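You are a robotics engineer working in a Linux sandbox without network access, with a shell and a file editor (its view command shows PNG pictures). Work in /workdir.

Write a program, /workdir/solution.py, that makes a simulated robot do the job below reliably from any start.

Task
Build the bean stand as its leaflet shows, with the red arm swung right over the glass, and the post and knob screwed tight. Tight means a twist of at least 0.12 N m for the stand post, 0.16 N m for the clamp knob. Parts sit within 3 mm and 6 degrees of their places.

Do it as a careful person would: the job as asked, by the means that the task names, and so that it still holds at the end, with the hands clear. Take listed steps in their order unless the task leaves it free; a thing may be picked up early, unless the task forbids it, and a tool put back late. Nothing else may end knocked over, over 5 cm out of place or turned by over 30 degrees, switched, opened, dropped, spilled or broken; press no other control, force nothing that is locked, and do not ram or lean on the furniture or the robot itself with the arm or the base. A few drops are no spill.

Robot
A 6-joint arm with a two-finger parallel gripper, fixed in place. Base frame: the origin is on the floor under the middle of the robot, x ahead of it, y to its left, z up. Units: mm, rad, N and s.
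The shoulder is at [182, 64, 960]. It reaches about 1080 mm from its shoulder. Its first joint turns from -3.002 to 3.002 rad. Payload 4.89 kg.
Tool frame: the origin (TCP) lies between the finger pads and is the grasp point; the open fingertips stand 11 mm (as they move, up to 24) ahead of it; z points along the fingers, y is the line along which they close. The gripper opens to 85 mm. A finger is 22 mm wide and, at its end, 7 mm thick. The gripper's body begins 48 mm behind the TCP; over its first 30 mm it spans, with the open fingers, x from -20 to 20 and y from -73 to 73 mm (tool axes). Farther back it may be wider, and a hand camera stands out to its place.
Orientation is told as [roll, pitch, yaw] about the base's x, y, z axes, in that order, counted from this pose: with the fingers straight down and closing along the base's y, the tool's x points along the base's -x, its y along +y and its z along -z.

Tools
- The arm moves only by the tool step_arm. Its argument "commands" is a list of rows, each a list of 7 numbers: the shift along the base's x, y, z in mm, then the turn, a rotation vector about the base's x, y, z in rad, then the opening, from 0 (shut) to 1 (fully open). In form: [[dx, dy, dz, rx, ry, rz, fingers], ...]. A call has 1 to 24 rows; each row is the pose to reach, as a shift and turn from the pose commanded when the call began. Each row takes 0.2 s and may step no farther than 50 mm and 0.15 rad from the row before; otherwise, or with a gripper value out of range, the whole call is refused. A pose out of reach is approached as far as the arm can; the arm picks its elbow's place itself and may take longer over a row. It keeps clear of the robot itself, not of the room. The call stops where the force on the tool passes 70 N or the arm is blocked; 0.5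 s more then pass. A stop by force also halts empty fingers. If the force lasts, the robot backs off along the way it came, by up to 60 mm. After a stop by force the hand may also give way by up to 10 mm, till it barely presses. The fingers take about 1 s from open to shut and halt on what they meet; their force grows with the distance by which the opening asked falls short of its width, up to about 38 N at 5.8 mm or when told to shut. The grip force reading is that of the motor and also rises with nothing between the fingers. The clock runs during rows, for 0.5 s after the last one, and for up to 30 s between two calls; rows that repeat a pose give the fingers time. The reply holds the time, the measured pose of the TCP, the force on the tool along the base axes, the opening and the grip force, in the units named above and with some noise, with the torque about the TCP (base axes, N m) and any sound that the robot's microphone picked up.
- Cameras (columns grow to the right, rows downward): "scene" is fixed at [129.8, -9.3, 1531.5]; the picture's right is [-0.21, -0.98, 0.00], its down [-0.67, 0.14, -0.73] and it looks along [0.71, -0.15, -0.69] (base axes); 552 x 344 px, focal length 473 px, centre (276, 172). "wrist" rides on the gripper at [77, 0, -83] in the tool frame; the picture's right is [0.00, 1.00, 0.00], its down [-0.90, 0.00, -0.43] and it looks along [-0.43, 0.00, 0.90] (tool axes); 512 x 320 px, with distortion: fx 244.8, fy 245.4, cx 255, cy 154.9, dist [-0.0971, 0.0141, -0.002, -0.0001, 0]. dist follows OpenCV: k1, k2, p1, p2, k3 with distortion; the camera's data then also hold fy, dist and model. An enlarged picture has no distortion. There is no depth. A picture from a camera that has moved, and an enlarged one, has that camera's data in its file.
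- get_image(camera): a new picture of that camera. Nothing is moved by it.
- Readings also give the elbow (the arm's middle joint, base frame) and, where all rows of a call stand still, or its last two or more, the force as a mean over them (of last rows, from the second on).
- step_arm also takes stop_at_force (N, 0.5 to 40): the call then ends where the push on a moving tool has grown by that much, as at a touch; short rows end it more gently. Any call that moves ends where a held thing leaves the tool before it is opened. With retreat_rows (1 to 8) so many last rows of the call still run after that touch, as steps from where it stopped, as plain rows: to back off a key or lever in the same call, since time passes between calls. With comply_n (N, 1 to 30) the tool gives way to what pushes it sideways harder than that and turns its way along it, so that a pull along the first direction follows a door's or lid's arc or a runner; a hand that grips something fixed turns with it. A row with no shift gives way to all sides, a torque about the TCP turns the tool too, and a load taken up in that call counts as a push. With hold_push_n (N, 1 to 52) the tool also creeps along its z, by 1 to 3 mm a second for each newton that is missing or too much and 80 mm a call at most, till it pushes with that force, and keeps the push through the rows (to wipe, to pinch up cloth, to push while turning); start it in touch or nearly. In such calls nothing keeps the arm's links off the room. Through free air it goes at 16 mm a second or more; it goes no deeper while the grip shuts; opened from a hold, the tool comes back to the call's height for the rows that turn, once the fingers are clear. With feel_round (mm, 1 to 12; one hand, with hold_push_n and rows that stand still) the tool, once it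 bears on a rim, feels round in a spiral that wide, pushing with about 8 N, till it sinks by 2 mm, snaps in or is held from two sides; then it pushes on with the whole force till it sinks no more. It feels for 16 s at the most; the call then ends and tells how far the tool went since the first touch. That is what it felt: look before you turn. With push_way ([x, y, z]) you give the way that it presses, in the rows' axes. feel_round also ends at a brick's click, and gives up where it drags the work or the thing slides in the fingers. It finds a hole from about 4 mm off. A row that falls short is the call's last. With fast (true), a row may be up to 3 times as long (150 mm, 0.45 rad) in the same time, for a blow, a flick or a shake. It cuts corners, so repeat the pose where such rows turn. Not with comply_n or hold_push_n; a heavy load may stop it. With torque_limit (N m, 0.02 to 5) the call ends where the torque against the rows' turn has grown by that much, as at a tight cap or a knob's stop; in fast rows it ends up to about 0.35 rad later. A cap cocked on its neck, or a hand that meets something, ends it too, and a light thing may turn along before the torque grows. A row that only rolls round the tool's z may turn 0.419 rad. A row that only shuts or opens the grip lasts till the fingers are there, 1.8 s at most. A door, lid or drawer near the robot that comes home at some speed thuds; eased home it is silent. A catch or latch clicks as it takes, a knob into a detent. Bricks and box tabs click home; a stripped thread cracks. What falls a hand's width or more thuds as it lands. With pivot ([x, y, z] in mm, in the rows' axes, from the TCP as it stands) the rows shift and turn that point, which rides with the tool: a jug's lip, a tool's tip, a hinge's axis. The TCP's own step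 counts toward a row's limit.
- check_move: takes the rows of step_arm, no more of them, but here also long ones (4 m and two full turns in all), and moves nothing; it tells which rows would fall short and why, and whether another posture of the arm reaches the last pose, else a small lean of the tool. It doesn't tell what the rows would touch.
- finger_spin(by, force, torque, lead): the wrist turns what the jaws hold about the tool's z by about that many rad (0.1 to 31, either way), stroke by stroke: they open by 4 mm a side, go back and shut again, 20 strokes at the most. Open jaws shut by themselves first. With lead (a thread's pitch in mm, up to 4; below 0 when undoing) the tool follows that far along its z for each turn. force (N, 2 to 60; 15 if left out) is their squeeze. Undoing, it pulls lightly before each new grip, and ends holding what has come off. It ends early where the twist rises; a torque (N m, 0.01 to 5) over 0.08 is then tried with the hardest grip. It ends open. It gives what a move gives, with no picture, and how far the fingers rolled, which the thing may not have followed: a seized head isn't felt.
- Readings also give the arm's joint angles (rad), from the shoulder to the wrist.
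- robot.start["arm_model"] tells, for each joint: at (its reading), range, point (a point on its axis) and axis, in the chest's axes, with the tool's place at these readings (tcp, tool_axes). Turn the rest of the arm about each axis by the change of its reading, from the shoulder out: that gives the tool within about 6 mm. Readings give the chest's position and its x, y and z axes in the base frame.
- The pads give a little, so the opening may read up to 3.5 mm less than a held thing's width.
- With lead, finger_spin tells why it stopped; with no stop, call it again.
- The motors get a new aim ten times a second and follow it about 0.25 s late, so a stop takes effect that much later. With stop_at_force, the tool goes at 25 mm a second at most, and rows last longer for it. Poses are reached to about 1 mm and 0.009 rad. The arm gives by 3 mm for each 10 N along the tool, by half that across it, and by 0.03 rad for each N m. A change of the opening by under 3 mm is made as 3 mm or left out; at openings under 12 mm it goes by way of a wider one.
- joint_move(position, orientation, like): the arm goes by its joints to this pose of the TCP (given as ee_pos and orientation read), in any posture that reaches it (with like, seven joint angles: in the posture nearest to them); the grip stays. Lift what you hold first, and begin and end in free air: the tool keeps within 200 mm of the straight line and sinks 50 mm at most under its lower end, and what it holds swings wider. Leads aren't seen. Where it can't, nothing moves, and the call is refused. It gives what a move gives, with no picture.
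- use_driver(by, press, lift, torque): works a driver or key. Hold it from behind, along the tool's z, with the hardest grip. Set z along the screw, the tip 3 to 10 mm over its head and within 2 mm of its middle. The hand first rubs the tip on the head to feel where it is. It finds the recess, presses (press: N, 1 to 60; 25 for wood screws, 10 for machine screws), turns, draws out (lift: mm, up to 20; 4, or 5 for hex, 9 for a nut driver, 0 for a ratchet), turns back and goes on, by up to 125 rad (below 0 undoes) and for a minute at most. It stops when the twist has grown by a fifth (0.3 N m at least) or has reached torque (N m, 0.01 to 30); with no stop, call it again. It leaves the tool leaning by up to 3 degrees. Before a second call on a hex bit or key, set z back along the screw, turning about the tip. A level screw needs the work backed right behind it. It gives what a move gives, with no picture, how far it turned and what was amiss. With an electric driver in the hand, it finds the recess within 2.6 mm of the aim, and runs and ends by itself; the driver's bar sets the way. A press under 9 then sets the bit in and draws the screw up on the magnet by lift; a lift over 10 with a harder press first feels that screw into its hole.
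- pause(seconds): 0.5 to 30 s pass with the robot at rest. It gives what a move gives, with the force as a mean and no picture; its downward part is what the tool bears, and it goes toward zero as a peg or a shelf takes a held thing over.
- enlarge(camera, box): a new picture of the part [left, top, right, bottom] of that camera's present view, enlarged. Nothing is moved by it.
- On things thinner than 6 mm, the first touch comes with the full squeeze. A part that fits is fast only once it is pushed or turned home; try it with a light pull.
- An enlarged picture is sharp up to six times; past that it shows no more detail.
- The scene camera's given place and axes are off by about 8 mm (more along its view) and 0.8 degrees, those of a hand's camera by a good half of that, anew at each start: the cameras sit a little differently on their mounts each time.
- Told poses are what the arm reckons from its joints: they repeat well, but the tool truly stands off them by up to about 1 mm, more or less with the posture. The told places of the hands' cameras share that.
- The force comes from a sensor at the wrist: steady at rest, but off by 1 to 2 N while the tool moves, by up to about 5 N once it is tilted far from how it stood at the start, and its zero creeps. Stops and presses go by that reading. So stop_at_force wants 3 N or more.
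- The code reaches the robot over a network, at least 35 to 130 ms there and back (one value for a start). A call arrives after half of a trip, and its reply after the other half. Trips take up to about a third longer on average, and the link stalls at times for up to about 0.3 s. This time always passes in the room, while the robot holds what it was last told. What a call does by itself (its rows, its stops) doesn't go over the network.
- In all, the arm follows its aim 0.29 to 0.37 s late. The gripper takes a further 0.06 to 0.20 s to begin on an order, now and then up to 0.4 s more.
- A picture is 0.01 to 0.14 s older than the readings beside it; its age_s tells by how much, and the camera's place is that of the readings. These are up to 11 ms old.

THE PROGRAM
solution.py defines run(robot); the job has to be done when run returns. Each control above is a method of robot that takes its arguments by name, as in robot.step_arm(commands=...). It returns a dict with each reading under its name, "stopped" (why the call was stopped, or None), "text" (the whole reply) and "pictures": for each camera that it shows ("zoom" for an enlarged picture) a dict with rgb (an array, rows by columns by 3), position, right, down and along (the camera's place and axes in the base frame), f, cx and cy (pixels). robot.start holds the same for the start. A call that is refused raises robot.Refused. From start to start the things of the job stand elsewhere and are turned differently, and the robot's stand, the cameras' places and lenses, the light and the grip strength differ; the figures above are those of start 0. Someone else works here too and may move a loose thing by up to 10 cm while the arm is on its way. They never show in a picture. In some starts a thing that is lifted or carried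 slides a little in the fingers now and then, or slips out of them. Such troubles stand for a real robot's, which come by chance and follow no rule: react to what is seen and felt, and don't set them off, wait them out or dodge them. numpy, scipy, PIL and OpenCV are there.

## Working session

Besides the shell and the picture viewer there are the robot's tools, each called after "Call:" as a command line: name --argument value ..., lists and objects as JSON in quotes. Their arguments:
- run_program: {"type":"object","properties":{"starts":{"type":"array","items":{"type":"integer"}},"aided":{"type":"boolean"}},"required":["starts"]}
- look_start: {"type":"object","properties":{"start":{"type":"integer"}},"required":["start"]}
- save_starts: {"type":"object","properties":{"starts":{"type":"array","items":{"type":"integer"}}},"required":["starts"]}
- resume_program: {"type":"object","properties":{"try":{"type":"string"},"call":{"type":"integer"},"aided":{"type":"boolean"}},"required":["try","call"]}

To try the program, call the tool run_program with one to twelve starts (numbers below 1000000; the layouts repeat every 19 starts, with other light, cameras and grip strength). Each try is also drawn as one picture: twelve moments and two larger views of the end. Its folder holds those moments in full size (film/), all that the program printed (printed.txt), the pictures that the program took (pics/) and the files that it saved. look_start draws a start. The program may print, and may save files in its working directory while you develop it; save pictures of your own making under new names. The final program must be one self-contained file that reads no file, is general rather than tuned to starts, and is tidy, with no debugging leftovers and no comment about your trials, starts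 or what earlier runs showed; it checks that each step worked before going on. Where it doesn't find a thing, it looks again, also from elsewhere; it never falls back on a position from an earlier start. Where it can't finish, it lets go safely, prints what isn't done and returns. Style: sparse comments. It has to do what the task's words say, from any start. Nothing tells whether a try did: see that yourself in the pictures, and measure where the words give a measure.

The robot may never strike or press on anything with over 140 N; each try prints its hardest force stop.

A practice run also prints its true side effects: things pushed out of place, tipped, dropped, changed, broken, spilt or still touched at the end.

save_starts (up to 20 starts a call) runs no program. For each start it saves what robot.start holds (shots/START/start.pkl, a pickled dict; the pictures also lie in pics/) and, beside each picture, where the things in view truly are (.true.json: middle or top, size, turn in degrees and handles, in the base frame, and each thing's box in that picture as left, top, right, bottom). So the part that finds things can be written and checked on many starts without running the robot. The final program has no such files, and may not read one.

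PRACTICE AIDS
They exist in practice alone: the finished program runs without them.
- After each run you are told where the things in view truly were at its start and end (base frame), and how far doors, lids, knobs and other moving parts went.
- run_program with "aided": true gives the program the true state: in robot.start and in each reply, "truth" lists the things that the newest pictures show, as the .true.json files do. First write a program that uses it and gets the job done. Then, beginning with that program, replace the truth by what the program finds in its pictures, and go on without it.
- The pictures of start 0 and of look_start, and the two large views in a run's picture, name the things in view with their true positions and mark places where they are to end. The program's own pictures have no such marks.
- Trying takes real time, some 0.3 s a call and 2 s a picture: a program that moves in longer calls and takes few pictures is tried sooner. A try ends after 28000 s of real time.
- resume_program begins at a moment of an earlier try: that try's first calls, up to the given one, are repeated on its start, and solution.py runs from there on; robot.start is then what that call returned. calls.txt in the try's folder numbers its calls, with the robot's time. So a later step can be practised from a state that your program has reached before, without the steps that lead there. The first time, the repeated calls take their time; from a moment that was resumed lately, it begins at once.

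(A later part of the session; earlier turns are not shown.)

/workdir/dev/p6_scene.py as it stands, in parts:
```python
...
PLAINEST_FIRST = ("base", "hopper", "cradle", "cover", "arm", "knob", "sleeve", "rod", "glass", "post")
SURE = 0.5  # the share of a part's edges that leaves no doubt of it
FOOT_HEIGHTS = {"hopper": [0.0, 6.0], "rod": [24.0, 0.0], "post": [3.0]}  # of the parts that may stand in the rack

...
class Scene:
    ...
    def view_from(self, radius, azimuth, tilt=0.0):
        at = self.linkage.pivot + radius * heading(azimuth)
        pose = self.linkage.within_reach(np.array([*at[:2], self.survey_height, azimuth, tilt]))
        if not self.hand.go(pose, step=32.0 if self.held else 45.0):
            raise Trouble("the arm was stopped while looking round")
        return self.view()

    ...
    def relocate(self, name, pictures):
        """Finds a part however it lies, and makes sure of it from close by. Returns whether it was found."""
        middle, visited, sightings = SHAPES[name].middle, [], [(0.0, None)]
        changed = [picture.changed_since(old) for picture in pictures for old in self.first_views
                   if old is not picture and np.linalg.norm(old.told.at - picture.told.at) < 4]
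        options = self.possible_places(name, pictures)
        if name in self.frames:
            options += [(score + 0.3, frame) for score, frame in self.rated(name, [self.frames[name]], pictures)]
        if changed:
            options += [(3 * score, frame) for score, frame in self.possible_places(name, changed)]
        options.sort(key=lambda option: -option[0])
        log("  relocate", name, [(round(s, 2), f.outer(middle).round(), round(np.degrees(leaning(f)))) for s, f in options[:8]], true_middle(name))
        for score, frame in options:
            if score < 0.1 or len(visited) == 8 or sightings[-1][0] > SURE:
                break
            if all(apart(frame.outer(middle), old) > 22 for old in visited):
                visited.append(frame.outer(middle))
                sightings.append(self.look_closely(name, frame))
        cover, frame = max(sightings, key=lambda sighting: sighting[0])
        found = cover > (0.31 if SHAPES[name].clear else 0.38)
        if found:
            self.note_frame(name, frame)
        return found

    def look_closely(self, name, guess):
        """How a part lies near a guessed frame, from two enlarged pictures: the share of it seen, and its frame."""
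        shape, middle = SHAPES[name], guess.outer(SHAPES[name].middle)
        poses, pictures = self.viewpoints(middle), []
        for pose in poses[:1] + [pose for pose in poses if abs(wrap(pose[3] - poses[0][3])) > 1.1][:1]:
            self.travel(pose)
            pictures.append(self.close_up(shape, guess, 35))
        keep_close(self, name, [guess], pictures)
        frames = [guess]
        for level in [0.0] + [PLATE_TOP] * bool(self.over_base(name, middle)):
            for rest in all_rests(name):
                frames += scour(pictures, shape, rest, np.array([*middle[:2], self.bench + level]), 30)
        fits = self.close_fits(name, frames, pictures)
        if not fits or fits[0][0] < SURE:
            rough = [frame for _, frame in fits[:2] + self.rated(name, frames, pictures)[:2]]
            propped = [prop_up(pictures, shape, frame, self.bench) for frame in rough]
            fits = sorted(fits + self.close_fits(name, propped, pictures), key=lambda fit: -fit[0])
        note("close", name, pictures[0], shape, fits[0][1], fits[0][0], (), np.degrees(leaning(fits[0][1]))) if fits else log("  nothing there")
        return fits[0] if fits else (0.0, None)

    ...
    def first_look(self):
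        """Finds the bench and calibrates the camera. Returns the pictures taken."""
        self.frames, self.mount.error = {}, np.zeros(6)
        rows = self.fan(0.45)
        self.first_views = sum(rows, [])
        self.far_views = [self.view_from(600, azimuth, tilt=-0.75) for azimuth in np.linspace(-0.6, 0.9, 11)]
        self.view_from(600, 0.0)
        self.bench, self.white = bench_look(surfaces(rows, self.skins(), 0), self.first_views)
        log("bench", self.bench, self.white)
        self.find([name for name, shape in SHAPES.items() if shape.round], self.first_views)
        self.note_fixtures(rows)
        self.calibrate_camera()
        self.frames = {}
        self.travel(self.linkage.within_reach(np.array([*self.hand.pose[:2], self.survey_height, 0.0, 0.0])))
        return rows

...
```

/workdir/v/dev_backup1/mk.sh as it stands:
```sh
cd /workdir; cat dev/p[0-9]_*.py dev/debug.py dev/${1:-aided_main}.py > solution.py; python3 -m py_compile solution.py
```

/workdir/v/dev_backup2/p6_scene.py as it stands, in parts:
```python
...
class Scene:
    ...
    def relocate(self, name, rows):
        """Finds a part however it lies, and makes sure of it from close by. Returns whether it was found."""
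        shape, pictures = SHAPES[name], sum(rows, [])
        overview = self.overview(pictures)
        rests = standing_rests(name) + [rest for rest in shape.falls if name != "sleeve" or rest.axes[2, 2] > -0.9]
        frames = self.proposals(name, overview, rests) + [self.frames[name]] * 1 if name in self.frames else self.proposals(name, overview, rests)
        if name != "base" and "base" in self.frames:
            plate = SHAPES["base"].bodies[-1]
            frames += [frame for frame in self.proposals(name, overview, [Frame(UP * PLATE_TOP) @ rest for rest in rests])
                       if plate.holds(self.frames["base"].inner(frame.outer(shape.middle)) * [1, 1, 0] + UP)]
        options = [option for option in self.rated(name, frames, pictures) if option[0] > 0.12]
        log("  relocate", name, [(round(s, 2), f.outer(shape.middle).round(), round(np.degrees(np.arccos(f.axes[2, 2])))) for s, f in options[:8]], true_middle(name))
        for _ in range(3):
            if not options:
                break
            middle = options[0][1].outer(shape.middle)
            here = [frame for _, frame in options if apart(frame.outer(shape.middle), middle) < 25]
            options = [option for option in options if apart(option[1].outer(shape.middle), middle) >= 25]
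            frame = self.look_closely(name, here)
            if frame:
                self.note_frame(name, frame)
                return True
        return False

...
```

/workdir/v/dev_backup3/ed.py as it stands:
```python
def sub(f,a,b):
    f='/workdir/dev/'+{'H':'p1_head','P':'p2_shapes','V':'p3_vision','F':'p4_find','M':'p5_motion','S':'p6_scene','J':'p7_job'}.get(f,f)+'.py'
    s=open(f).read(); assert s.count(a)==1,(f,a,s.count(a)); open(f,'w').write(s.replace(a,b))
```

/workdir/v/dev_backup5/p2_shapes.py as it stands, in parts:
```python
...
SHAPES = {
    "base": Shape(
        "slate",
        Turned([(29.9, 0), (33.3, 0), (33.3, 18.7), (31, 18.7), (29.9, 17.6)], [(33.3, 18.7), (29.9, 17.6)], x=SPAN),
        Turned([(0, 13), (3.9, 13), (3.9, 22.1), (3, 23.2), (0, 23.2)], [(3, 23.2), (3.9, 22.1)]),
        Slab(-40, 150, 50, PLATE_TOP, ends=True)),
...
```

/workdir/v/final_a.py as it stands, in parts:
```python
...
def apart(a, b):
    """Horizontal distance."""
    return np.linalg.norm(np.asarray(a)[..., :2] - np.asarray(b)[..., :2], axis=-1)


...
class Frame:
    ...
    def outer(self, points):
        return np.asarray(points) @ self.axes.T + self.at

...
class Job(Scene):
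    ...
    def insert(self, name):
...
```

View /workdir/v/a.png

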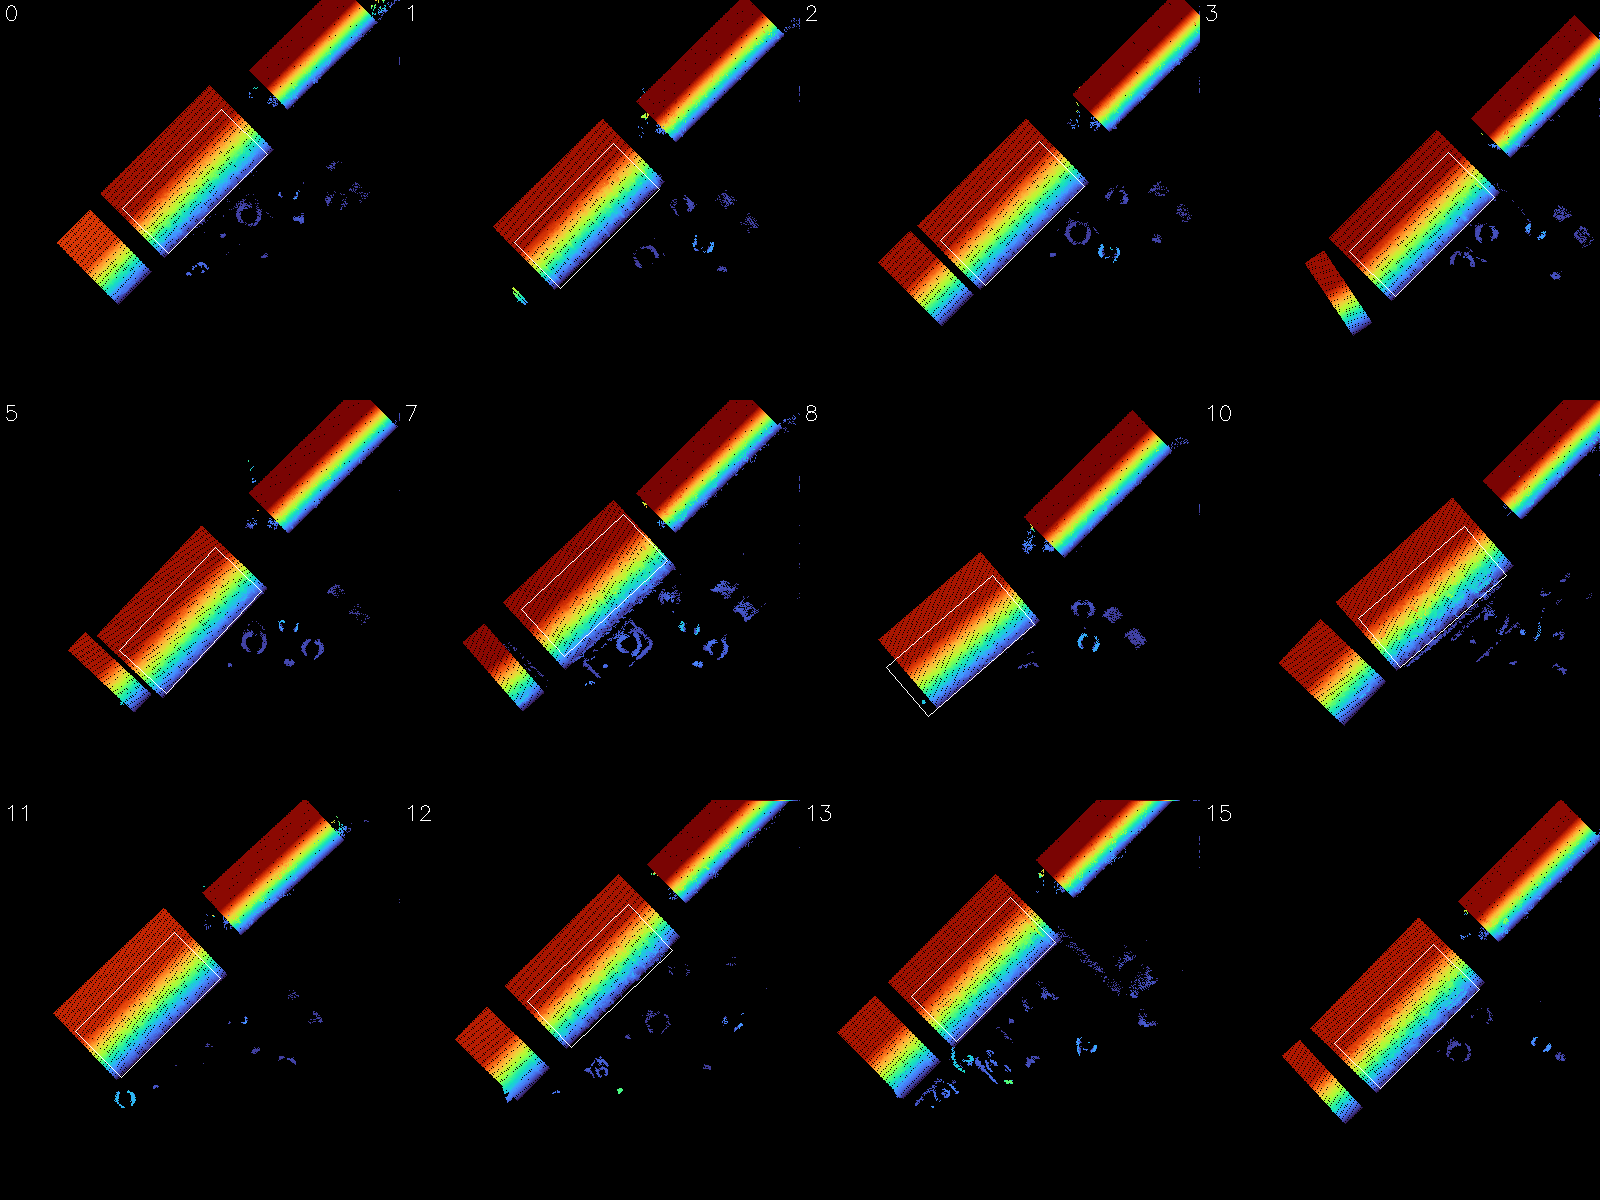

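```bash
cd /workdir && python3 - <<'E'
import sys; sys.path.insert(0,'dev')
from ed import sub
sub('S','''np.linspace(-0.6, 0.9, 11)]
        self.view_from(600, 0.0)
''','''np.linspace(-0.85, 0.85, 12)]
''')
sub('S','''SURE = 0.5  # the share of a part's edges that leaves no doubt of it
''','')
sub('S','''sightings[-1][0] > SURE:''','''sightings[-1][0] > shape.sure:''')
sub('S','''fits[0][0] < SURE:''','''fits[0][0] < shape.sure:''')
sub('S','''        middle, visited, sightings = SHAPES[name].middle, [], [(0.0, None)]
''','''        shape, visited, sightings = SHAPES[name], [], [(0.0, None)]
''')
sub('S','''            if all(apart(frame.outer(middle), old) > 22 for old in visited):
                visited.append(frame.outer(middle))
''','''            if all(apart(frame.outer(shape.middle), old) > 22 for old in visited):
                visited.append(frame.outer(shape.middle))
''')
sub('S','''(round(s, 2), f.outer(middle).round()''','''(round(s, 2), f.outer(shape.middle).round()''')
s=open('dev/p6_scene.py').read(); i=s.index('        cover, frame = max(sightings'); print(s[i:i+400])
E
grep -n "SURE" dev/p[0-9]_*.py; grep -n "class Shape" -A12 dev/p2_shapes.py; cat dev/ed.py
```

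```text
        cover, frame = max(sightings, key=lambda sighting: sighting[0])
        found = cover > (0.31 if SHAPES[name].clear else 0.38)
        if found:
            self.note_frame(name, frame)
        return found

    def look_closely(self, name, guess):
        """How a part lies near a guessed frame, from two enlarged pictures: the share of it seen, and its frame."""
        shape, middle = SH
99:class Shape:
100-    """sunk: how much of its foot may be hidden in the rack."""
101-
102-    def __init__(self, paint, *bodies, clear=False, sunk=0.0):
103-        self.paint, self.bodies, self.clear, self.sunk = paint, bodies, clear, sunk
104-        self.round = len(bodies) == 1
105-        self.height = max(body.height for body in bodies)
106-        self.skin = np.vstack([body.skin() for body in bodies])
107-        self.spots = self.skin[np.linspace(0, len(self.skin) - 1, 150).astype(int)]
108-        self.middle = (self.skin.min(0) + self.skin.max(0)) / 2
109-        self.length = np.ptp(self.skin, axis=0).max()
110-        self.falls = bodies[0].falls() if self.round else []
111-
def sub(f,a,b):
    f='/workdir/dev/'+{'H':'p1_head','P':'p2_shapes','V':'p3_vision','F':'p4_find','M':'p5_motion','S':'p6_scene','J':'p7_job'}.get(f,f)+'.py'
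    s=open(f).read(); assert s.count(a)==1,(f,a,s.count(a)); open(f,'w').write(s.replace(a,b))
```

```bash
cd /workdir && ls && ls dev && cat dev/mk.sh && cat dev/final.py && wc -l dev/p*.py solution.py
```

```text
__pycache__
dev
pics
runs
shots
solution.py
start0
v
aided_main.py
board_main.py
cmp27.py
debug.py
drop_main.py
ed.py
exp1.py
final.py
grid.py
lib.py
main.py
mini.py
mk.sh
notes.py
nudge_main.py
old_job.py
p1_head.py
p2_shapes.py
p3_vision.py
p4_find.py
p5_motion.py
p6_scene.py
p7_job.py
replay.py
resume_main.py
sum.sh
survey_main.py
t1.py
t10.py
t11.py
t12.py
t13.py
t14.py
t15.py
t16.py
t17.py
t18.py
t19.py
t2.py
t20.py
t21.py
t22.py
t23.py
t24.py
t25.py
t26.py
t27.py
t28.py
t29.py
t3.py
t30.py
t31.py
t32.py
t33.py
t34.py
t35.py
t36.py
t4.py
t5.py
t6.py
t7.py
t8.py
t9.py
unused.py
cd /workdir; cat dev/p[0-9]_*.py dev/debug.py dev/${1:-main}.py > solution.py; python3 -m py_compile solution.py
import glob,re,sys
out=[]
for f in sorted(glob.glob('/workdir/dev/p[0-9]_*.py')):
    for l in open(f):
        if re.match(r'\s*(log|note|keep_close)\(',l): continue
        out.append(l)
s=''.join(out)
s=re.sub(r'\n+(# -{20,})',r'\n\n\n\1',s).rstrip()+'\n'
open(sys.argv[1] if len(sys.argv)>1 else '/workdir/solution.py','w').write(s)
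   112 dev/p1_head.py
   170 dev/p2_shapes.py
   275 dev/p3_vision.py
   280 dev/p4_find.py
   185 dev/p5_motion.py
   382 dev/p6_scene.py
   638 dev/p7_job.py
  2010 solution.py
  4052 total
```

```bash
cd /workdir && cat dev/p2_shapes.py && grep -n "sure\|likely\|SURE" dev/p*.py
```

```text
# ---------------------------------------------------------------- shapes of the parts

class Turned:
    """A round body: its (radius, height) section, the corners that show as circles, and rolled rims."""

    GRAIN = 4.0

    def __init__(self, section, circles, x=0.0, skip=None, beads=()):
        self.section, self.circles, self.skip, self.beads = np.array(section, float), circles, skip, beads
        self.centre = np.array([x, 0.0, 0.0])
        self.radius, self.height = self.section.max(0)
        size = np.ceil(self.section.max(0) * self.GRAIN).astype(int) + 4
        solid = np.zeros(size[::-1], np.uint8)
        cv2.fillPoly(solid, [np.round(self.section * self.GRAIN).astype(np.int32)], 1)
        self.solid = cv2.erode(solid, np.ones((3, 3), np.uint8)).astype(bool)

    def holds(self, points):
        row = np.round(points[..., 2] * self.GRAIN).astype(int)
        col = np.round(apart(points, self.centre) * self.GRAIN).astype(int)
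        rows, cols = self.solid.shape
        return self.solid[np.clip(row, 0, rows - 1), np.minimum(col, cols - 1)] & (row > 0)

    def edges(self, eye):
        """Points and tangents of the circles and of the outline seen from the eye."""
        points, tangents = [], []
        for radius, height in self.circles:
            ring = circle(radius, height, int(24 + 2.4 * radius))
            if self.skip:
                ring = ring[~self.skip(ring)]
            points.append(ring + self.centre)
            tangents.append(unit(np.cross(UP, ring)))
        view = eye - self.centre
        for radius, height, thickness in self.beads:
            ring = circle(radius, height, int(24 + 2.4 * radius))
            along = unit(np.cross(UP, ring))
            for side in (-0.5, 0.5):
                points.append(ring + self.centre + side * thickness * unit(np.cross(along, view - ring)))
                tangents.append(along)
        for (r0, h0), (r1, h1) in zip(self.section[:-1], self.section[1:]):
            if h1 - h0 < 5 or r0 == 0:
                continue
            cosine = (r0 + (r1 - r0) / (h1 - h0) * (view[2] - h0)) / max(np.hypot(*view[:2]), 1e-6)
            if abs(cosine) > 0.8:
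                continue
            for side in (-1, 1):
                out = heading(np.arctan2(view[1], view[0]) + side * np.arccos(cosine))
                foot, top = out * r0 + UP * h0, out * r1 + UP * h1
                line = np.linspace(foot, top, int((h1 - h0) / 2.5) + 3)[1:-1]
                points.append(line + self.centre)
                tangents.append(np.tile(unit(top - foot), (len(line), 1)))
        return np.vstack(points), np.vstack(tangents)

    def falls(self):
        """The frames in which the body can lie on a level top, other than upright."""
        rows, columns = np.nonzero(self.solid)
        centre = np.array([0, np.average(rows, weights=columns) / self.GRAIN])
        hull = ConvexHull(np.vstack([self.section, self.section * [-1, 1]]))
        frames = []
        for (out, up, offset), (a, b) in zip(hull.equations, hull.points[hull.simplices]):
            lean = np.arctan2(abs(out), -up)
            side = np.linalg.norm(b - a)
            if out > -1e-6 and lean > 0.5 and side > 13 and -5 < (centre - a) @ (b - a) / side < side + 5:
                frames.append(Frame(np.array([-centre[1] * np.sin(lean), 0, -offset]), spin([0, lean, 0])))
        return frames

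    def skin(self):
        """Points all over the surface."""
        sides = zip(self.section, np.roll(self.section, -1, axis=0))
        steps = [step for a, b in sides if a[0] + b[0] > 0
                 for step in np.linspace(a, b, int(np.linalg.norm(b - a) / 2.5) + 1, endpoint=False)]
        return np.vstack([circle(r, h, int(2 + 2.6 * r)) for r, h in steps]) + self.centre


class Slab:
    """A box that lies on z = 0, with the edges of its top that are of use."""

    def __init__(self, x0, x1, half_width, height, ends):
        self.low, self.high = np.array([x0, -half_width, 0.0]), np.array([x1, half_width, height])
        self.height = height
        corners = np.array([[x0, -half_width, height], [x1, -half_width, height],
                            [x1, half_width, height], [x0, half_width, height]], float)
        sides = [(corners[i], corners[(i + 1) % 4]) for i in range(0, 4, 1 if ends else 2)]
        lines = [np.linspace(a, b, 20)[2:-2] for a, b in sides]
        self.points = np.vstack(lines)
        self.tangents = np.vstack([np.tile(unit(line[-1] - line[0]), (len(line), 1)) for line in lines])

    def holds(self, points):
        return np.all((points > self.low + 0.3) & (points < self.high - 0.3), axis=-1)

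    def edges(self, eye):
        return self.points, self.tangents

    def skin(self):
        x, y = (np.linspace(self.low[i], self.high[i], int((self.high[i] - self.low[i]) / 2.5) + 2) for i in (0, 1))
        return combinations(x, y, [0, self.height])


class Shape:
    """sunk: how much of its foot may be hidden in the rack."""

    def __init__(self, paint, *bodies, clear=False, sunk=0.0):
        self.paint, self.bodies, self.clear, self.sunk = paint, bodies, clear, sunk
        self.round = len(bodies) == 1
        self.height = max(body.height for body in bodies)
        self.skin = np.vstack([body.skin() for body in bodies])
        self.spots = self.skin[np.linspace(0, len(self.skin) - 1, 150).astype(int)]
        self.middle = (self.skin.min(0) + self.skin.max(0)) / 2
        self.length = np.ptp(self.skin, axis=0).max()
        self.falls = bodies[0].falls() if self.round else []

    def hides(self, points, eye):
        steps = np.concatenate([np.arange(0.7, 8, 0.7), np.arange(8, 110, 2.0), np.arange(110, 220, 5.0)])
        rays = points[:, None] + unit(eye - points)[:, None] * steps[:, None]
        return np.any([body.holds(rays).any(1) for body in self.bodies], axis=0)

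    def edges(self, eye):
        points, tangents = (np.vstack(x) for x in zip(*(body.edges(eye) for body in self.bodies)))
        seen = np.ones(len(points), bool) if self.clear else ~self.hides(points, eye)
        return points[seen], tangents[seen]


SPAN = 100.0  # from the post's axis to the glass's
PLATE_TOP = 14.0
SHAPES = {
    "base": Shape(
        "slate",
        Turned([(29.9, 0), (33.3, 0), (33.3, 18.7), (31, 18.7), (29.9, 17.6)], [(33.3, 18.7), (29.9, 17.6)], x=SPAN),
        Turned([(0, 13), (3.9, 13), (3.9, 22.1), (3, 23.2), (0, 23.2)], [(3, 23.2), (3.9, 22.1)]),
        Slab(-40, 150, 50, PLATE_TOP, ends=True)),
    "cradle": Shape(
        "blue",
        Turned([(0, 0), (28.9, 0), (28.9, 24), (26.3, 24), (25.55, 23.3), (25.55, 3), (0, 3)],
               [(28.9, 24), (25.55, 23.3), (28.8, 0.6)])),
    "glass": Shape(
        "pale",
        Turned([(0, 0), (23.5, 0), (27.6, 63.5), (29, 65), (28.2, 66), (0, 66)], [(26.8, 63.8), (23.35, 0)],
               beads=[(28.15, 65.05, 1.9)]),
        clear=True),
    "post": Shape(
        "steel",
        Turned([(0, 0), (9.95, 0), (9.95, 70.8), (6, 70.8), (6, 119.8), (3.9, 121), (3.9, 131), (3, 132.2), (0, 132.2)],
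               [(9.95, 0), (9.95, 11.1), (9.95, 12.25), (9.95, 70.6), (6, 119.8), (3, 132.2)]),
        sunk=32),
    "sleeve": Shape(
        "black",
        Turned([(6.45, 0), (10.9, 0), (10.9, 30), (7.3, 30), (6.45, 29.2)], [(10.9, 30), (6.45, 29.2), (10.9, 0.4)])),
    "arm": Shape(
        "red",
        Turned([(6.4, 0), (12.95, 0), (12.95, 22), (6.4, 22)], [(12.95, 22), (6.4, 22)]),
        Turned([(13.1, 0), (18.95, 0), (18.95, 14), (14.1, 14), (13.1, 13)], [(18.95, 14), (13.1, 13)],
               x=SPAN, skip=lambda p: (p[:, 0] < -15) & (np.abs(p[:, 1]) < 8)),
        Slab(11, 82, 7, 14, ends=False)),
    "knob": Shape(
        "black",
        Turned([(0, 0), (8, 0), (8, 4.3), (17.7, 4.3), (17.7, 19.4), (15.7, 21.3), (0, 21.3)],
               [(15.7, 21.3), (17.6, 19.4), (17.7, 4.3), (8, 0)])),
    "hopper": Shape(
        "white",
        Turned([(8, 0), (12.5, 0), (12.5, 30), (17, 30), (17, 34), (28, 50.4), (28, 85), (24.6, 85), (24.6, 51),
                (13, 34), (8, 34)], [(27.95, 85), (24.6, 84.8), (28, 50.4), (17, 30), (12.5, 0)])),
    "rod": Shape(
        "yellow",
        Turned([(0, 0), (7.7, 0), (7.7, 11.8), (11.5, 11.8), (11.5, 15.8), (6, 15.8), (6, 103.3), (4.3, 105), (0, 105)],
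               [(11.5, 15.8), (11.4, 11.8), (6, 103.3), (4.3, 105)])),
    "cover": Shape(
        "red",
        Turned([(6.85, 0), (23.5, 0), (23.5, 6.2), (28.45, 6.2), (28.45, 10.1), (11.8, 10.1), (11.8, 24), (6.85, 24)],
               [(28.45, 10.1), (28.4, 6.2), (11.8, 24), (6.85, 24), (23.5, 0), (6.85, 0)])),
}
dev/p4_find.py:109:    def likely_frames(self, shape, rest, taken, count):
dev/p5_motion.py:127:    def measured(self):
dev/p5_motion.py:132:        """Takes the measured pose for the commanded one."""
dev/p5_motion.py:133:        self.aim = self.measured
dev/p6_scene.py:88:        if np.linalg.norm(self.hand.measured.at - goal[:3]) > 1.0:
dev/p6_scene.py:110:        whole = self.expected_view(self.hand.measured)
dev/p6_scene.py:135:    def measure(self, name, slide=4.0, seated=False, lifts=0):
dev/p6_scene.py:146:        note("measure", name, picture, shape, frame, share, others, np.degrees(frame.axes[:2, 2]), frame.at - self.frames[name].at)
dev/p6_scene.py:168:        """Makes sure that the loose parts in view still stand where they stood."""
dev/p6_scene.py:221:        frames = [frame for rest in rests for frame in overview.likely_frames(SHAPES[name], rest, taken, 5)]
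dev/p6_scene.py:254:        """Finds a part however it lies, and makes sure of it from close by. Returns whether it was found."""
dev/p6_scene.py:266:            if score < 0.1 or len(visited) == 8 or sightings[-1][0] > shape.sure:
dev/p6_scene.py:290:        if not fits or fits[0][0] < shape.sure:
dev/p6_scene.py:340:            whole = self.expected_view(self.hand.measured)
dev/p7_job.py:238:    def measure_hold(self):
dev/p7_job.py:241:        tool = self.hand.measured
dev/p7_job.py:268:        frame = self.measure(name, 6.0, lifts=np.arange(-6, 7, 2) if name == "hopper" else 0)
dev/p7_job.py:275:            if name not in self.done and apart(self.measure(name, 3.0).at, frame.at) > 2.5:
dev/p7_job.py:280:        log("gripped", name, self.hand.measured.inner(self.frames[name].at) - hold.at, self.hand.opening, self.hand.reading["gripper_force"], self.hand.pose[3:])
dev/p7_job.py:352:        goal = self.choose_spot(name, self.hold, width, leaning(hand.measured @ self.hold))[1]
dev/p7_job.py:359:                self.measure_hold()
dev/p7_job.py:363:        frame = hand.measured @ self.hold
dev/p7_job.py:394:            self.measure(other)
dev/p7_job.py:395:        self.measure_hold()
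dev/p7_job.py:403:        self.measure_hold()
dev/p7_job.py:404:        log("over seat", name, (hand.measured @ self.hold).at - self.mouth(name), goal[3:])
dev/p7_job.py:414:            depth = (home.at - (hand.measured @ self.hold).at) @ way + 4
dev/p7_job.py:420:            short = (hand.measured @ self.hold).at - home.at
dev/p7_job.py:433:        self.measure(name, 3.0, seated=True)
dev/p7_job.py:496:        self.measure("base")
dev/p7_job.py:497:        gap = self.measure(name).at[2] - self.home(name).at[2]
dev/p7_job.py:523:            self.measure("base")
dev/p7_job.py:528:            off = wrap(self.home("arm").yaw + lead - self.measure("arm", 1.5).yaw)
dev/p7_job.py:547:        """Makes sure that the hopper is still over the glass, or else swings it back by the part fitted last."""
dev/p7_job.py:552:            aside = self.measure("base").inner(self.measure("hopper", 6.0).outer(middle))[1]
dev/p7_job.py:574:            frame, home = hand.measured @ self.hold, self.home(name)
```

```bash
cd /workdir && cat dev/p6_scene.py
```

```text
# ---------------------------------------------------------------- what stands where

PLAINEST_FIRST = ("base", "hopper", "cradle", "cover", "arm", "knob", "sleeve", "rod", "glass", "post")
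FOOT_HEIGHTS = {"hopper": [0.0, 6.0], "rod": [24.0, 0.0], "post": [3.0]}  # of the parts that may stand in the rack


def standing_rests(name):
    return [Frame(UP * height) for height in FOOT_HEIGHTS.get(name, [0.0])]


def all_rests(name):
    """A sleeve on its head is as good as one on its foot."""
    return standing_rests(name) + [rest for rest in SHAPES[name].falls if name != "sleeve" or rest.axes[2, 2] > -0.9]


class Scene:
    """What is known of the bench and the parts, and the ways to look at them and to get past them."""

    def __init__(self, robot):
        self.robot, self.hand, self.mount = robot, Hand(robot), Mount()
        self.linkage = self.hand.linkage
        self.survey_height = self.linkage.pivot[2] + 120
        self.bench = self.white = None
        self.frames = {}
        self.fixtures = np.empty((0, 3))
        self.held, self.hold = None, None
        self.done = []
        self.first_views, self.far_views = [], []

    def skins(self, without=()):
        return np.vstack([np.empty((0, 3))] + [frame.outer(SHAPES[name].skin) for name, frame in self.frames.items()
                                               if name not in (self.held, *without)])

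    # ---- moving

    def relief(self, without=(), astray=False):
        """astray: each loose part also counts wherever someone may have moved it."""
        tops = [self.fixtures, self.skins(without)]
        for name, frame in self.frames.items():
            if astray and name not in ("base", "post", "rod", self.held, *self.done):
                top = frame.outer(SHAPES[name].skin)[:, 2].max()
                tops += [circle(r, top, 2 * r) + frame.at * [1, 1, 0] for r in (40, 70, 100)]
        return Relief(np.vstack(tops), self.bench)

    def carried(self, slid=False):
        """Points on the hand and on what it holds, in tool axes. slid: also where that may have slid to."""
        points = [hand_points(self.hand.opening)]
        if self.held:
            part = self.hold.outer(SHAPES[self.held].skin[::9])
            slack = np.clip(tip_reach(self.hand.opening) - part[:, 2].min() - 10, 0, 40)
            points += [part, part + UP * slack] if slid else [part]
        return np.vstack(points)

    def route(self, start, goal, step):
        """Poses that lead to the goal over everything on the way, but no higher than that needs."""
        smeared, relief = self.relief(astray=True), self.relief()
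        slid, points = self.carried(slid=True), self.carried()
        best = (np.inf, None)
        for tuck in (0, 50, 110, 180):
            level = self.bench
            for _ in range(6):
                ends = [np.array([*pose[:2], max(pose[2], level), *pose[3:]]) for pose in (start, goal)]
                corners = [start, ends[0], *(self.linkage.drawn_in(end, tuck) for end in ends if tuck), ends[1], goal]
                legs = [[self.linkage.within_reach(pose) for pose in self.hand.line(a, b, 12.0, 0.07)]
                        for a, b in zip(corners[:-1], corners[1:])]
                across = [pose for leg in [legs[0][-1:], *legs[1:-1]] for pose in leg]
                rises = np.array([smeared.rise(tool_frame(pose).outer(slid)) for pose in across])
                if rises.max() < 1:
                    break
                level = max(pose[2] + rise for pose, rise in zip(across, rises) if rise >= 1)
            else:
                continue
            bent = [pose for leg, end in ((legs[0], start), (legs[-1], goal)) for pose in leg if apart(pose, end) > 2]
            cost = max(level - min(start[2], goal[2]), 0) + 0.6 * tuck
            if cost < best[0] and all(relief.clearance(tool_frame(pose).outer(points)) > 0 for pose in bent):
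                best = (cost, corners)
            if best[0] < 0.6 * tuck + 90:
                break
        if best[1] is None:
            raise Trouble("no way within reach")
        return [self.linkage.within_reach(pose) for a, b in zip(best[1][:-1], best[1][1:])
                if not np.allclose(a, b, atol=0.01) for pose in self.hand.line(a, b, step)] + [goal] * 2

    def travel(self, goal):
        if not self.hand.follow(self.route(self.hand.pose, goal, 32.0 if self.held else 42.0)):
            raise Trouble("the arm was stopped on its way")
        if np.linalg.norm(self.hand.measured.at - goal[:3]) > 1.0:
            self.hand.adopt()
            self.hand.go(goal)

    # ---- looking

    def view(self):
        blocks = hand_blocks(self.hand.opening)
        if self.held:
            points = self.hold.outer(SHAPES[self.held].skin)
            blocks.append((points.min(0) - 3, points.max(0) + 3))
        return Picture(self.robot.get_image(camera="wrist")["pictures"]["wrist"], self.mount, blocks)

    def expected_view(self, tool):
        """The picture's geometry with the tool at that frame."""
        lens = tool @ Frame(LENS_AT, LENS_AXES.T)
        data = dict(self.robot.start["pictures"]["wrist"], position=lens.at, right=lens.axes[:, 0],
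                    down=lens.axes[:, 1], along=lens.axes[:, 2])
        return Picture(data, self.mount, hand_blocks(self.hand.opening))

    def close_up(self, shape, frame, margin=5.0, shift=0.0):
        """An enlarged picture of a part, with room for it to have shifted so."""
        whole = self.expected_view(self.hand.measured)
        points = frame.outer(outline(whole, shape, frame)[0])
        if len(points) < 12:
            raise Unseen("the part is out of view")
        uv = np.clip(whole.pixels(np.vstack([points, points + shift])), 0, whole.size)
        half = (uv.max(0) - uv.min(0)) / 2 + margin * whole.scale(points.mean(0)) + 2
        half = whole.size / 2 * np.clip((2 * half / whole.size).max(), 1 / 6, 0.98)
        middle = np.clip((uv.max(0) + uv.min(0)) / 2, half + 1, whole.size - half - 1)
        box = [int(v) for v in (*(middle - half), *(middle + half))]
        return Picture(self.robot.enlarge(camera="wrist", box=box)["pictures"]["zoom"], self.mount, whole.blocks)

    def screens(self, name, frame, tool=None):
        """The other parts that may hide some of this one."""
        near = [(SHAPES[other], where) for other, where in self.frames.items()
                if other not in (name, self.held) and not SHAPES[other].clear and apart(where.at, frame.at) < 200]
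        if self.held and tool:
            near.append((SHAPES[self.held], tool @ self.hold))
        return near

    def note_frame(self, name, frame):
        if name == "base":
            for other in self.done:
                self.frames[other] = frame @ self.frames["base"].inverse() @ self.frames[other]
        self.frames[name] = frame

    def measure(self, name, slide=4.0, seated=False, lifts=0):
        """Fits a part that is about where it is thought to be in an enlarged picture, and notes its frame."""
        shape, frame = SHAPES[name], self.frames[name]
        picture = self.close_up(shape, frame, slide + 3)
        others = self.screens(name, frame, picture.tool)
        frame = slide_onto(picture, shape, frame, slide, others, lifts)
        seated = seated or name in self.done
        lean = 0.03 if seated and name in ("arm", "hopper", "rod", "cover") else 0.0
        turn = 0.0 if shape.round and stands(frame) else 0.03
        doubt = [2, 2, 1.5 if seated else 0.3, lean, lean, turn]
        frame, share, _ = fit_part([picture], shape, frame, doubt, others=others)
        note("measure", name, picture, shape, frame, share, others, np.degrees(frame.axes[:2, 2]), frame.at - self.frames[name].at)
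        if share < 0.3:
            raise Trouble(f"the {name} is not where it was expected")
        self.note_frame(name, frame)
        return frame

    def viewpoints(self, point):
        """Poses from which the camera looks down on that point from near by, best first."""
        relief, points, found = self.relief(), self.carried(), []
        for turn in np.arange(-7, 8) * 0.4:
            pose = np.array([*point + UP * 110, self.linkage.bearing(point) + turn, 0.0])
            pose = self.linkage.within_reach(pose)
            pose[2] += max(relief.rise(tool_frame(pose).outer(points)), 0)
            pose = self.linkage.within_reach(pose)
            tool = tool_frame(pose)
            view = self.expected_view(tool)
            if self.linkage.spare(pose) >= 0 and relief.clearance(tool.outer(points)) >= 10 and view.shows(point):
                hidden = relief.clearance(np.linspace(point, view.lens.at, 30)[9:]) < 0
                found.append((np.linalg.norm(view.lens.at - point) + 150 * hidden + 10 * abs(turn), pose))
        return [pose for _, pose in sorted(found, key=lambda option: option[0])]

    def check_neighbours(self):
        """Makes sure that the loose parts in view still stand where they stood."""
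        picture, relief = self.view(), Relief(self.fixtures, self.bench)
        for name, frame in self.frames.items():
            shape = SHAPES[name]
            sight = np.linspace(frame.outer(shape.middle), picture.lens.at, 30)[3:]
            in_view = picture.shows(frame.outer(shape.spots)).mean() >= 0.8 and relief.clearance(sight) >= 0
            if name in (*self.done, "post") or not in_view:
                continue
            others = self.screens(name, frame)
            if len(outline(picture, shape, frame, others)[0]) > 0.7 * len(outline(picture, shape, frame)[0]):
                score = judge([picture], shape, frame, self.white, others)[0]
                log("  neighbour", name, score)
                if score < 0.15:
                    raise Trouble(f"the {name} is not where it was")

    # ---- surveying

    def view_from(self, radius, azimuth, tilt=0.0):
        at = self.linkage.pivot + radius * heading(azimuth)
        pose = self.linkage.within_reach(np.array([*at[:2], self.survey_height, azimuth, tilt]))
        if not self.hand.go(pose, step=32.0 if self.held else 45.0):
            raise Trouble("the arm was stopped while looking round")
        return self.view()

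    def fan(self, spread):
        """Two rows of pictures, from arcs so near the robot that nothing can be in the way."""
        self.hand.climb(self.survey_height)
        return [[self.view_from(radius, azimuth)
                 for azimuth in way * np.linspace(-spread, spread, int(spread * (radius - 77) / 42) + 2)]
                for radius, way in ((440, 1), (600, -1))]

    def views_toward(self, places):
        """Rows of pictures from just short of these places."""
        rows, visited = [], []
        for place in sorted(places, key=self.linkage.bearing):
            if all(apart(place, other) > 130 for other in visited):
                visited.append(place)
                out = place - self.linkage.pivot
                radius, azimuth = max(np.hypot(*out[:2]) - 160, 440), np.arctan2(out[1], out[0])
                rows.append([self.view_from(radius, azimuth + side / radius) for side in (-75, 0, 75)])
        return rows

    def overview(self, pictures):
        return Overview(pictures, self.bench, self.white, self.linkage.pivot[:2] + [300, -600],
                        self.linkage.pivot[:2] + [1080, 650])

    def rated(self, name, frames, pictures):
        """The frames, fitted to the pictures and each with its score, best first."""
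        found = [judge(pictures, SHAPES[name], frame, self.white, self.screens(name, frame)) for frame in frames]
        return sorted(found, key=lambda option: -option[0])

    def proposals(self, name, overview, rests, on=None):
        taken = cKDTree(self.skins([name, on, *self.done * (name == "base")]))
        frames = [frame for rest in rests for frame in overview.likely_frames(SHAPES[name], rest, taken, 5)]
        if name == "base" and self.done:
            frames = [frame for frame in frames if abs(wrap(frame.yaw - self.frames[name].yaw)) < 1.5]
        return frames

    def find(self, names, pictures):
        """Notes where these parts stand. Returns those that were not found."""
        overview, missing = None, []
        for name in sorted(names, key=PLAINEST_FIRST.index):
            options = self.rated(name, [self.frames[name]] if name in self.frames else [], pictures)
            if not options or options[0][0] < 0.55:
                overview = overview or self.overview(pictures)
                options += self.rated(name, self.proposals(name, overview, standing_rests(name)), pictures)
            score, frame = max(options, key=lambda option: option[0], default=(0.0, None))
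            log("  find", name, np.sort([o[0] for o in options])[::-1][:4], frame and off_truth(name, frame))
            if score > 0.28:
                self.note_frame(name, frame)
            else:
                missing.append(name)
        return missing

    def over_base(self, name, point):
        return (name != "base" and "base" in self.frames
                and SHAPES["base"].bodies[-1].holds(self.frames["base"].inner(point) * [1, 1, 0] + UP))

    def possible_places(self, name, pictures):
        """Where and how a part may lie, on the bench or on the base: scores and frames, best first."""
        overview, rests = self.overview(pictures), all_rests(name)
        on_base = self.proposals(name, overview, [Frame(UP * PLATE_TOP) @ rest for rest in rests], on="base")
        on_base = [frame for frame in on_base if self.over_base(name, frame.outer(SHAPES[name].middle))]
        return self.rated(name, self.proposals(name, overview, rests) + on_base, pictures)

    def relocate(self, name, pictures):
        """Finds a part however it lies, and makes sure of it from close by. Returns whether it was found."""
        shape, visited, sightings = SHAPES[name], [], [(0.0, None)]
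        changed = [picture.changed_since(old) for picture in pictures for old in self.first_views
                   if old is not picture and np.linalg.norm(old.told.at - picture.told.at) < 4]
        options = self.possible_places(name, pictures)
        if name in self.frames:
            options += [(score + 0.3, frame) for score, frame in self.rated(name, [self.frames[name]], pictures)]
        if changed:
            options += [(3 * score, frame) for score, frame in self.possible_places(name, changed)]
        options.sort(key=lambda option: -option[0])
        log("  relocate", name, [(round(s, 2), f.outer(shape.middle).round(), round(np.degrees(leaning(f)))) for s, f in options[:8]], true_middle(name))
        for score, frame in options:
            if score < 0.1 or len(visited) == 8 or sightings[-1][0] > shape.sure:
                break
            if all(apart(frame.outer(shape.middle), old) > 22 for old in visited):
                visited.append(frame.outer(shape.middle))
                sightings.append(self.look_closely(name, frame))
        cover, frame = max(sightings, key=lambda sighting: sighting[0])
        found = cover > (0.31 if SHAPES[name].clear else 0.38)
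        if found:
            self.note_frame(name, frame)
        return found

    def look_closely(self, name, guess):
        """How a part lies near a guessed frame, from two enlarged pictures: the share of it seen, and its frame."""
        shape, middle = SHAPES[name], guess.outer(SHAPES[name].middle)
        poses, pictures = self.viewpoints(middle), []
        for pose in poses[:1] + [pose for pose in poses if abs(wrap(pose[3] - poses[0][3])) > 1.1][:1]:
            self.travel(pose)
            pictures.append(self.close_up(shape, guess, 35))
        keep_close(self, name, [guess], pictures)
        frames = [guess]
        for level in [0.0] + [PLATE_TOP] * bool(self.over_base(name, middle)):
            for rest in all_rests(name):
                frames += scour(pictures, shape, rest, np.array([*middle[:2], self.bench + level]), 30)
        fits = self.close_fits(name, frames, pictures)
        if not fits or fits[0][0] < shape.sure:
            rough = [frame for _, frame in fits[:2] + self.rated(name, frames, pictures)[:2]]
            propped = [prop_up(pictures, shape, frame, self.bench) for frame in rough]
            fits = sorted(fits + self.close_fits(name, propped, pictures), key=lambda fit: -fit[0])
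        note("close", name, pictures[0], shape, fits[0][1], fits[0][0], (), np.degrees(leaning(fits[0][1]))) if fits else log("  nothing there")
        return fits[0] if fits else (0.0, None)

    def close_fits(self, name, frames, pictures):
        """The likeliest of these frames, fitted to the pictures, each with the share of it seen: best first."""
        shape, fits = SHAPES[name], []
        rough = [judge(pictures, shape, frame, self.white, self.screens(name, frame), lift=4.0) for frame in frames]
        for score, frame in sorted(rough, key=lambda option: -option[0])[:8]:
            lean = 0.0 if leaning(frame) < 0.01 else 0.05
            doubt = [2, 2, 2, lean, lean, lean if shape.round else 0.05]
            if score > 0.15:
                frame, _, matches = fit_part(pictures, shape, frame, doubt, others=self.screens(name, frame))
                seen = np.concatenate([match.stretches_seen(frame) for match in matches])
                fits.append((seen.sum() / (len(seen) + 10), frame))
        return sorted(fits, key=lambda fit: -fit[0])

    def note_fixtures(self, rows):
        near, far = (surfaces(views, self.skins(), 4.5) for views in (rows, [self.far_views]))
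        near = near[(near[:, 2] > self.bench + 14) & (near[:, 2] < self.survey_height - 50)]
        near = near[cKDTree(near).query(near, 8)[0][:, -1] < 6]
        self.fixtures = np.vstack([near, boards(far[far[:, 2] < self.survey_height - 50], self.bench)])

    def calibrate_camera(self):
        """Looks at a few round parts from many sides to learn how the camera sits."""
        names = [name for name in ("cover", "cradle", "knob", "sleeve") if name in self.frames]
        if not names:
            raise Trouble("no part is in sight")
        relief, points, choices = self.relief(), hand_points(FULL_OPENING), []
        for name in names:
            target, poses = self.frames[name].at, []
            for yaw, tilt, distance in [(0, 0, 330), (0, -0.35, 260), (-1.5, 0, 230), (-1.5, 0.45, 330), (0, 0.45, 230),
                                        (0, 0, 170), (1.5, 0, 330), (1.5, 0.45, 230), (2.8, 0, 230), (2.8, 0.45, 330)]:
                for more in (0, 60):
                    pose = np.array([0, 0, 0, self.linkage.bearing(target) + yaw, tilt])
                    pose[:3] = target - tool_frame(pose).outer(LENS_AT + (distance + more) * LENS_AXES[2])
                    eye = tool_frame(pose).outer(LENS_AT)
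                    if (self.linkage.spare(pose) > 5 and relief.clearance(tool_frame(pose).outer(points)) >= 22
                            and relief.clearance(np.linspace(target, eye, 30)[8:]) > 0):
                        poses.append(pose)
                        break
            merit = len(poses) - apart(target, self.linkage.pivot) / 150 - 0.3 * names.index(name)
            choices.append((merit, name, poses))
        _, target, poses = max(choices)
        pictures = {name: [] for name in names}
        for pose in poses:
            self.travel(pose)
            whole = self.expected_view(self.hand.measured)
            seen = [name for name in names if whole.shows(self.frames[name].outer(circle(40, 15))).all()]
            for name in sorted(seen, key=lambda name: (name != target, len(pictures[name])))[:2]:
                pictures[name].append(self.close_up(SHAPES[name], self.frames[name], 28))
        sightings = [(SHAPES[name], self.frames[name], pictures[name]) for name in names if len(pictures[name]) > 1]
        self.bench, scatter = calibrate(self.mount, sightings, self.bench)
        log("calibrated", self.mount.error[:3], np.degrees(self.mount.error[3:]), self.bench, scatter, [len(p) for n, _, p in sightings])
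        if scatter > 0.3:
            raise Trouble("the camera could not be calibrated")

    def first_look(self):
        """Finds the bench and calibrates the camera. Returns the pictures taken."""
        self.frames, self.mount.error = {}, np.zeros(6)
        rows = self.fan(0.45)
        self.first_views = sum(rows, [])
        self.far_views = [self.view_from(600, azimuth, tilt=-0.75) for azimuth in np.linspace(-0.85, 0.85, 12)]
        self.bench, self.white = bench_look(surfaces(rows, self.skins(), 0), self.first_views)
        log("bench", self.bench, self.white)
        self.find([name for name, shape in SHAPES.items() if shape.round], self.first_views)
        self.note_fixtures(rows)
        self.calibrate_camera()
        self.frames = {}
        self.travel(self.linkage.within_reach(np.array([*self.hand.pose[:2], self.survey_height, 0.0, 0.0])))
        return rows

    def survey(self, doubtful=(), rows=None):
        """Brings all up to date. The doubtful parts may have fallen, and are looked at from close by."""
        for spread in (0.45, 0.85):
            rows = rows or self.fan(spread)
            loose = [name for name in SHAPES if name not in (self.held, *self.done, *doubtful)]
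            missing = self.find(loose, sum(rows, []))
            rows += self.views_toward([frame.at for name, frame in self.frames.items()
                                       if name in (*doubtful, *missing) or name in loose
                                       and apart(frame.at, self.linkage.pivot) > 760])
            missing = self.find(loose, sum(rows, []))
            self.note_fixtures(rows)
            if doubtful or missing:
                doubtful = [name for name in (*doubtful, *missing) if not self.relocate(name, sum(rows, []))]
                self.note_fixtures(rows)
            if not doubtful:
                return
            rows = None
        raise Trouble(f"the {doubtful[0]} cannot be found")
```

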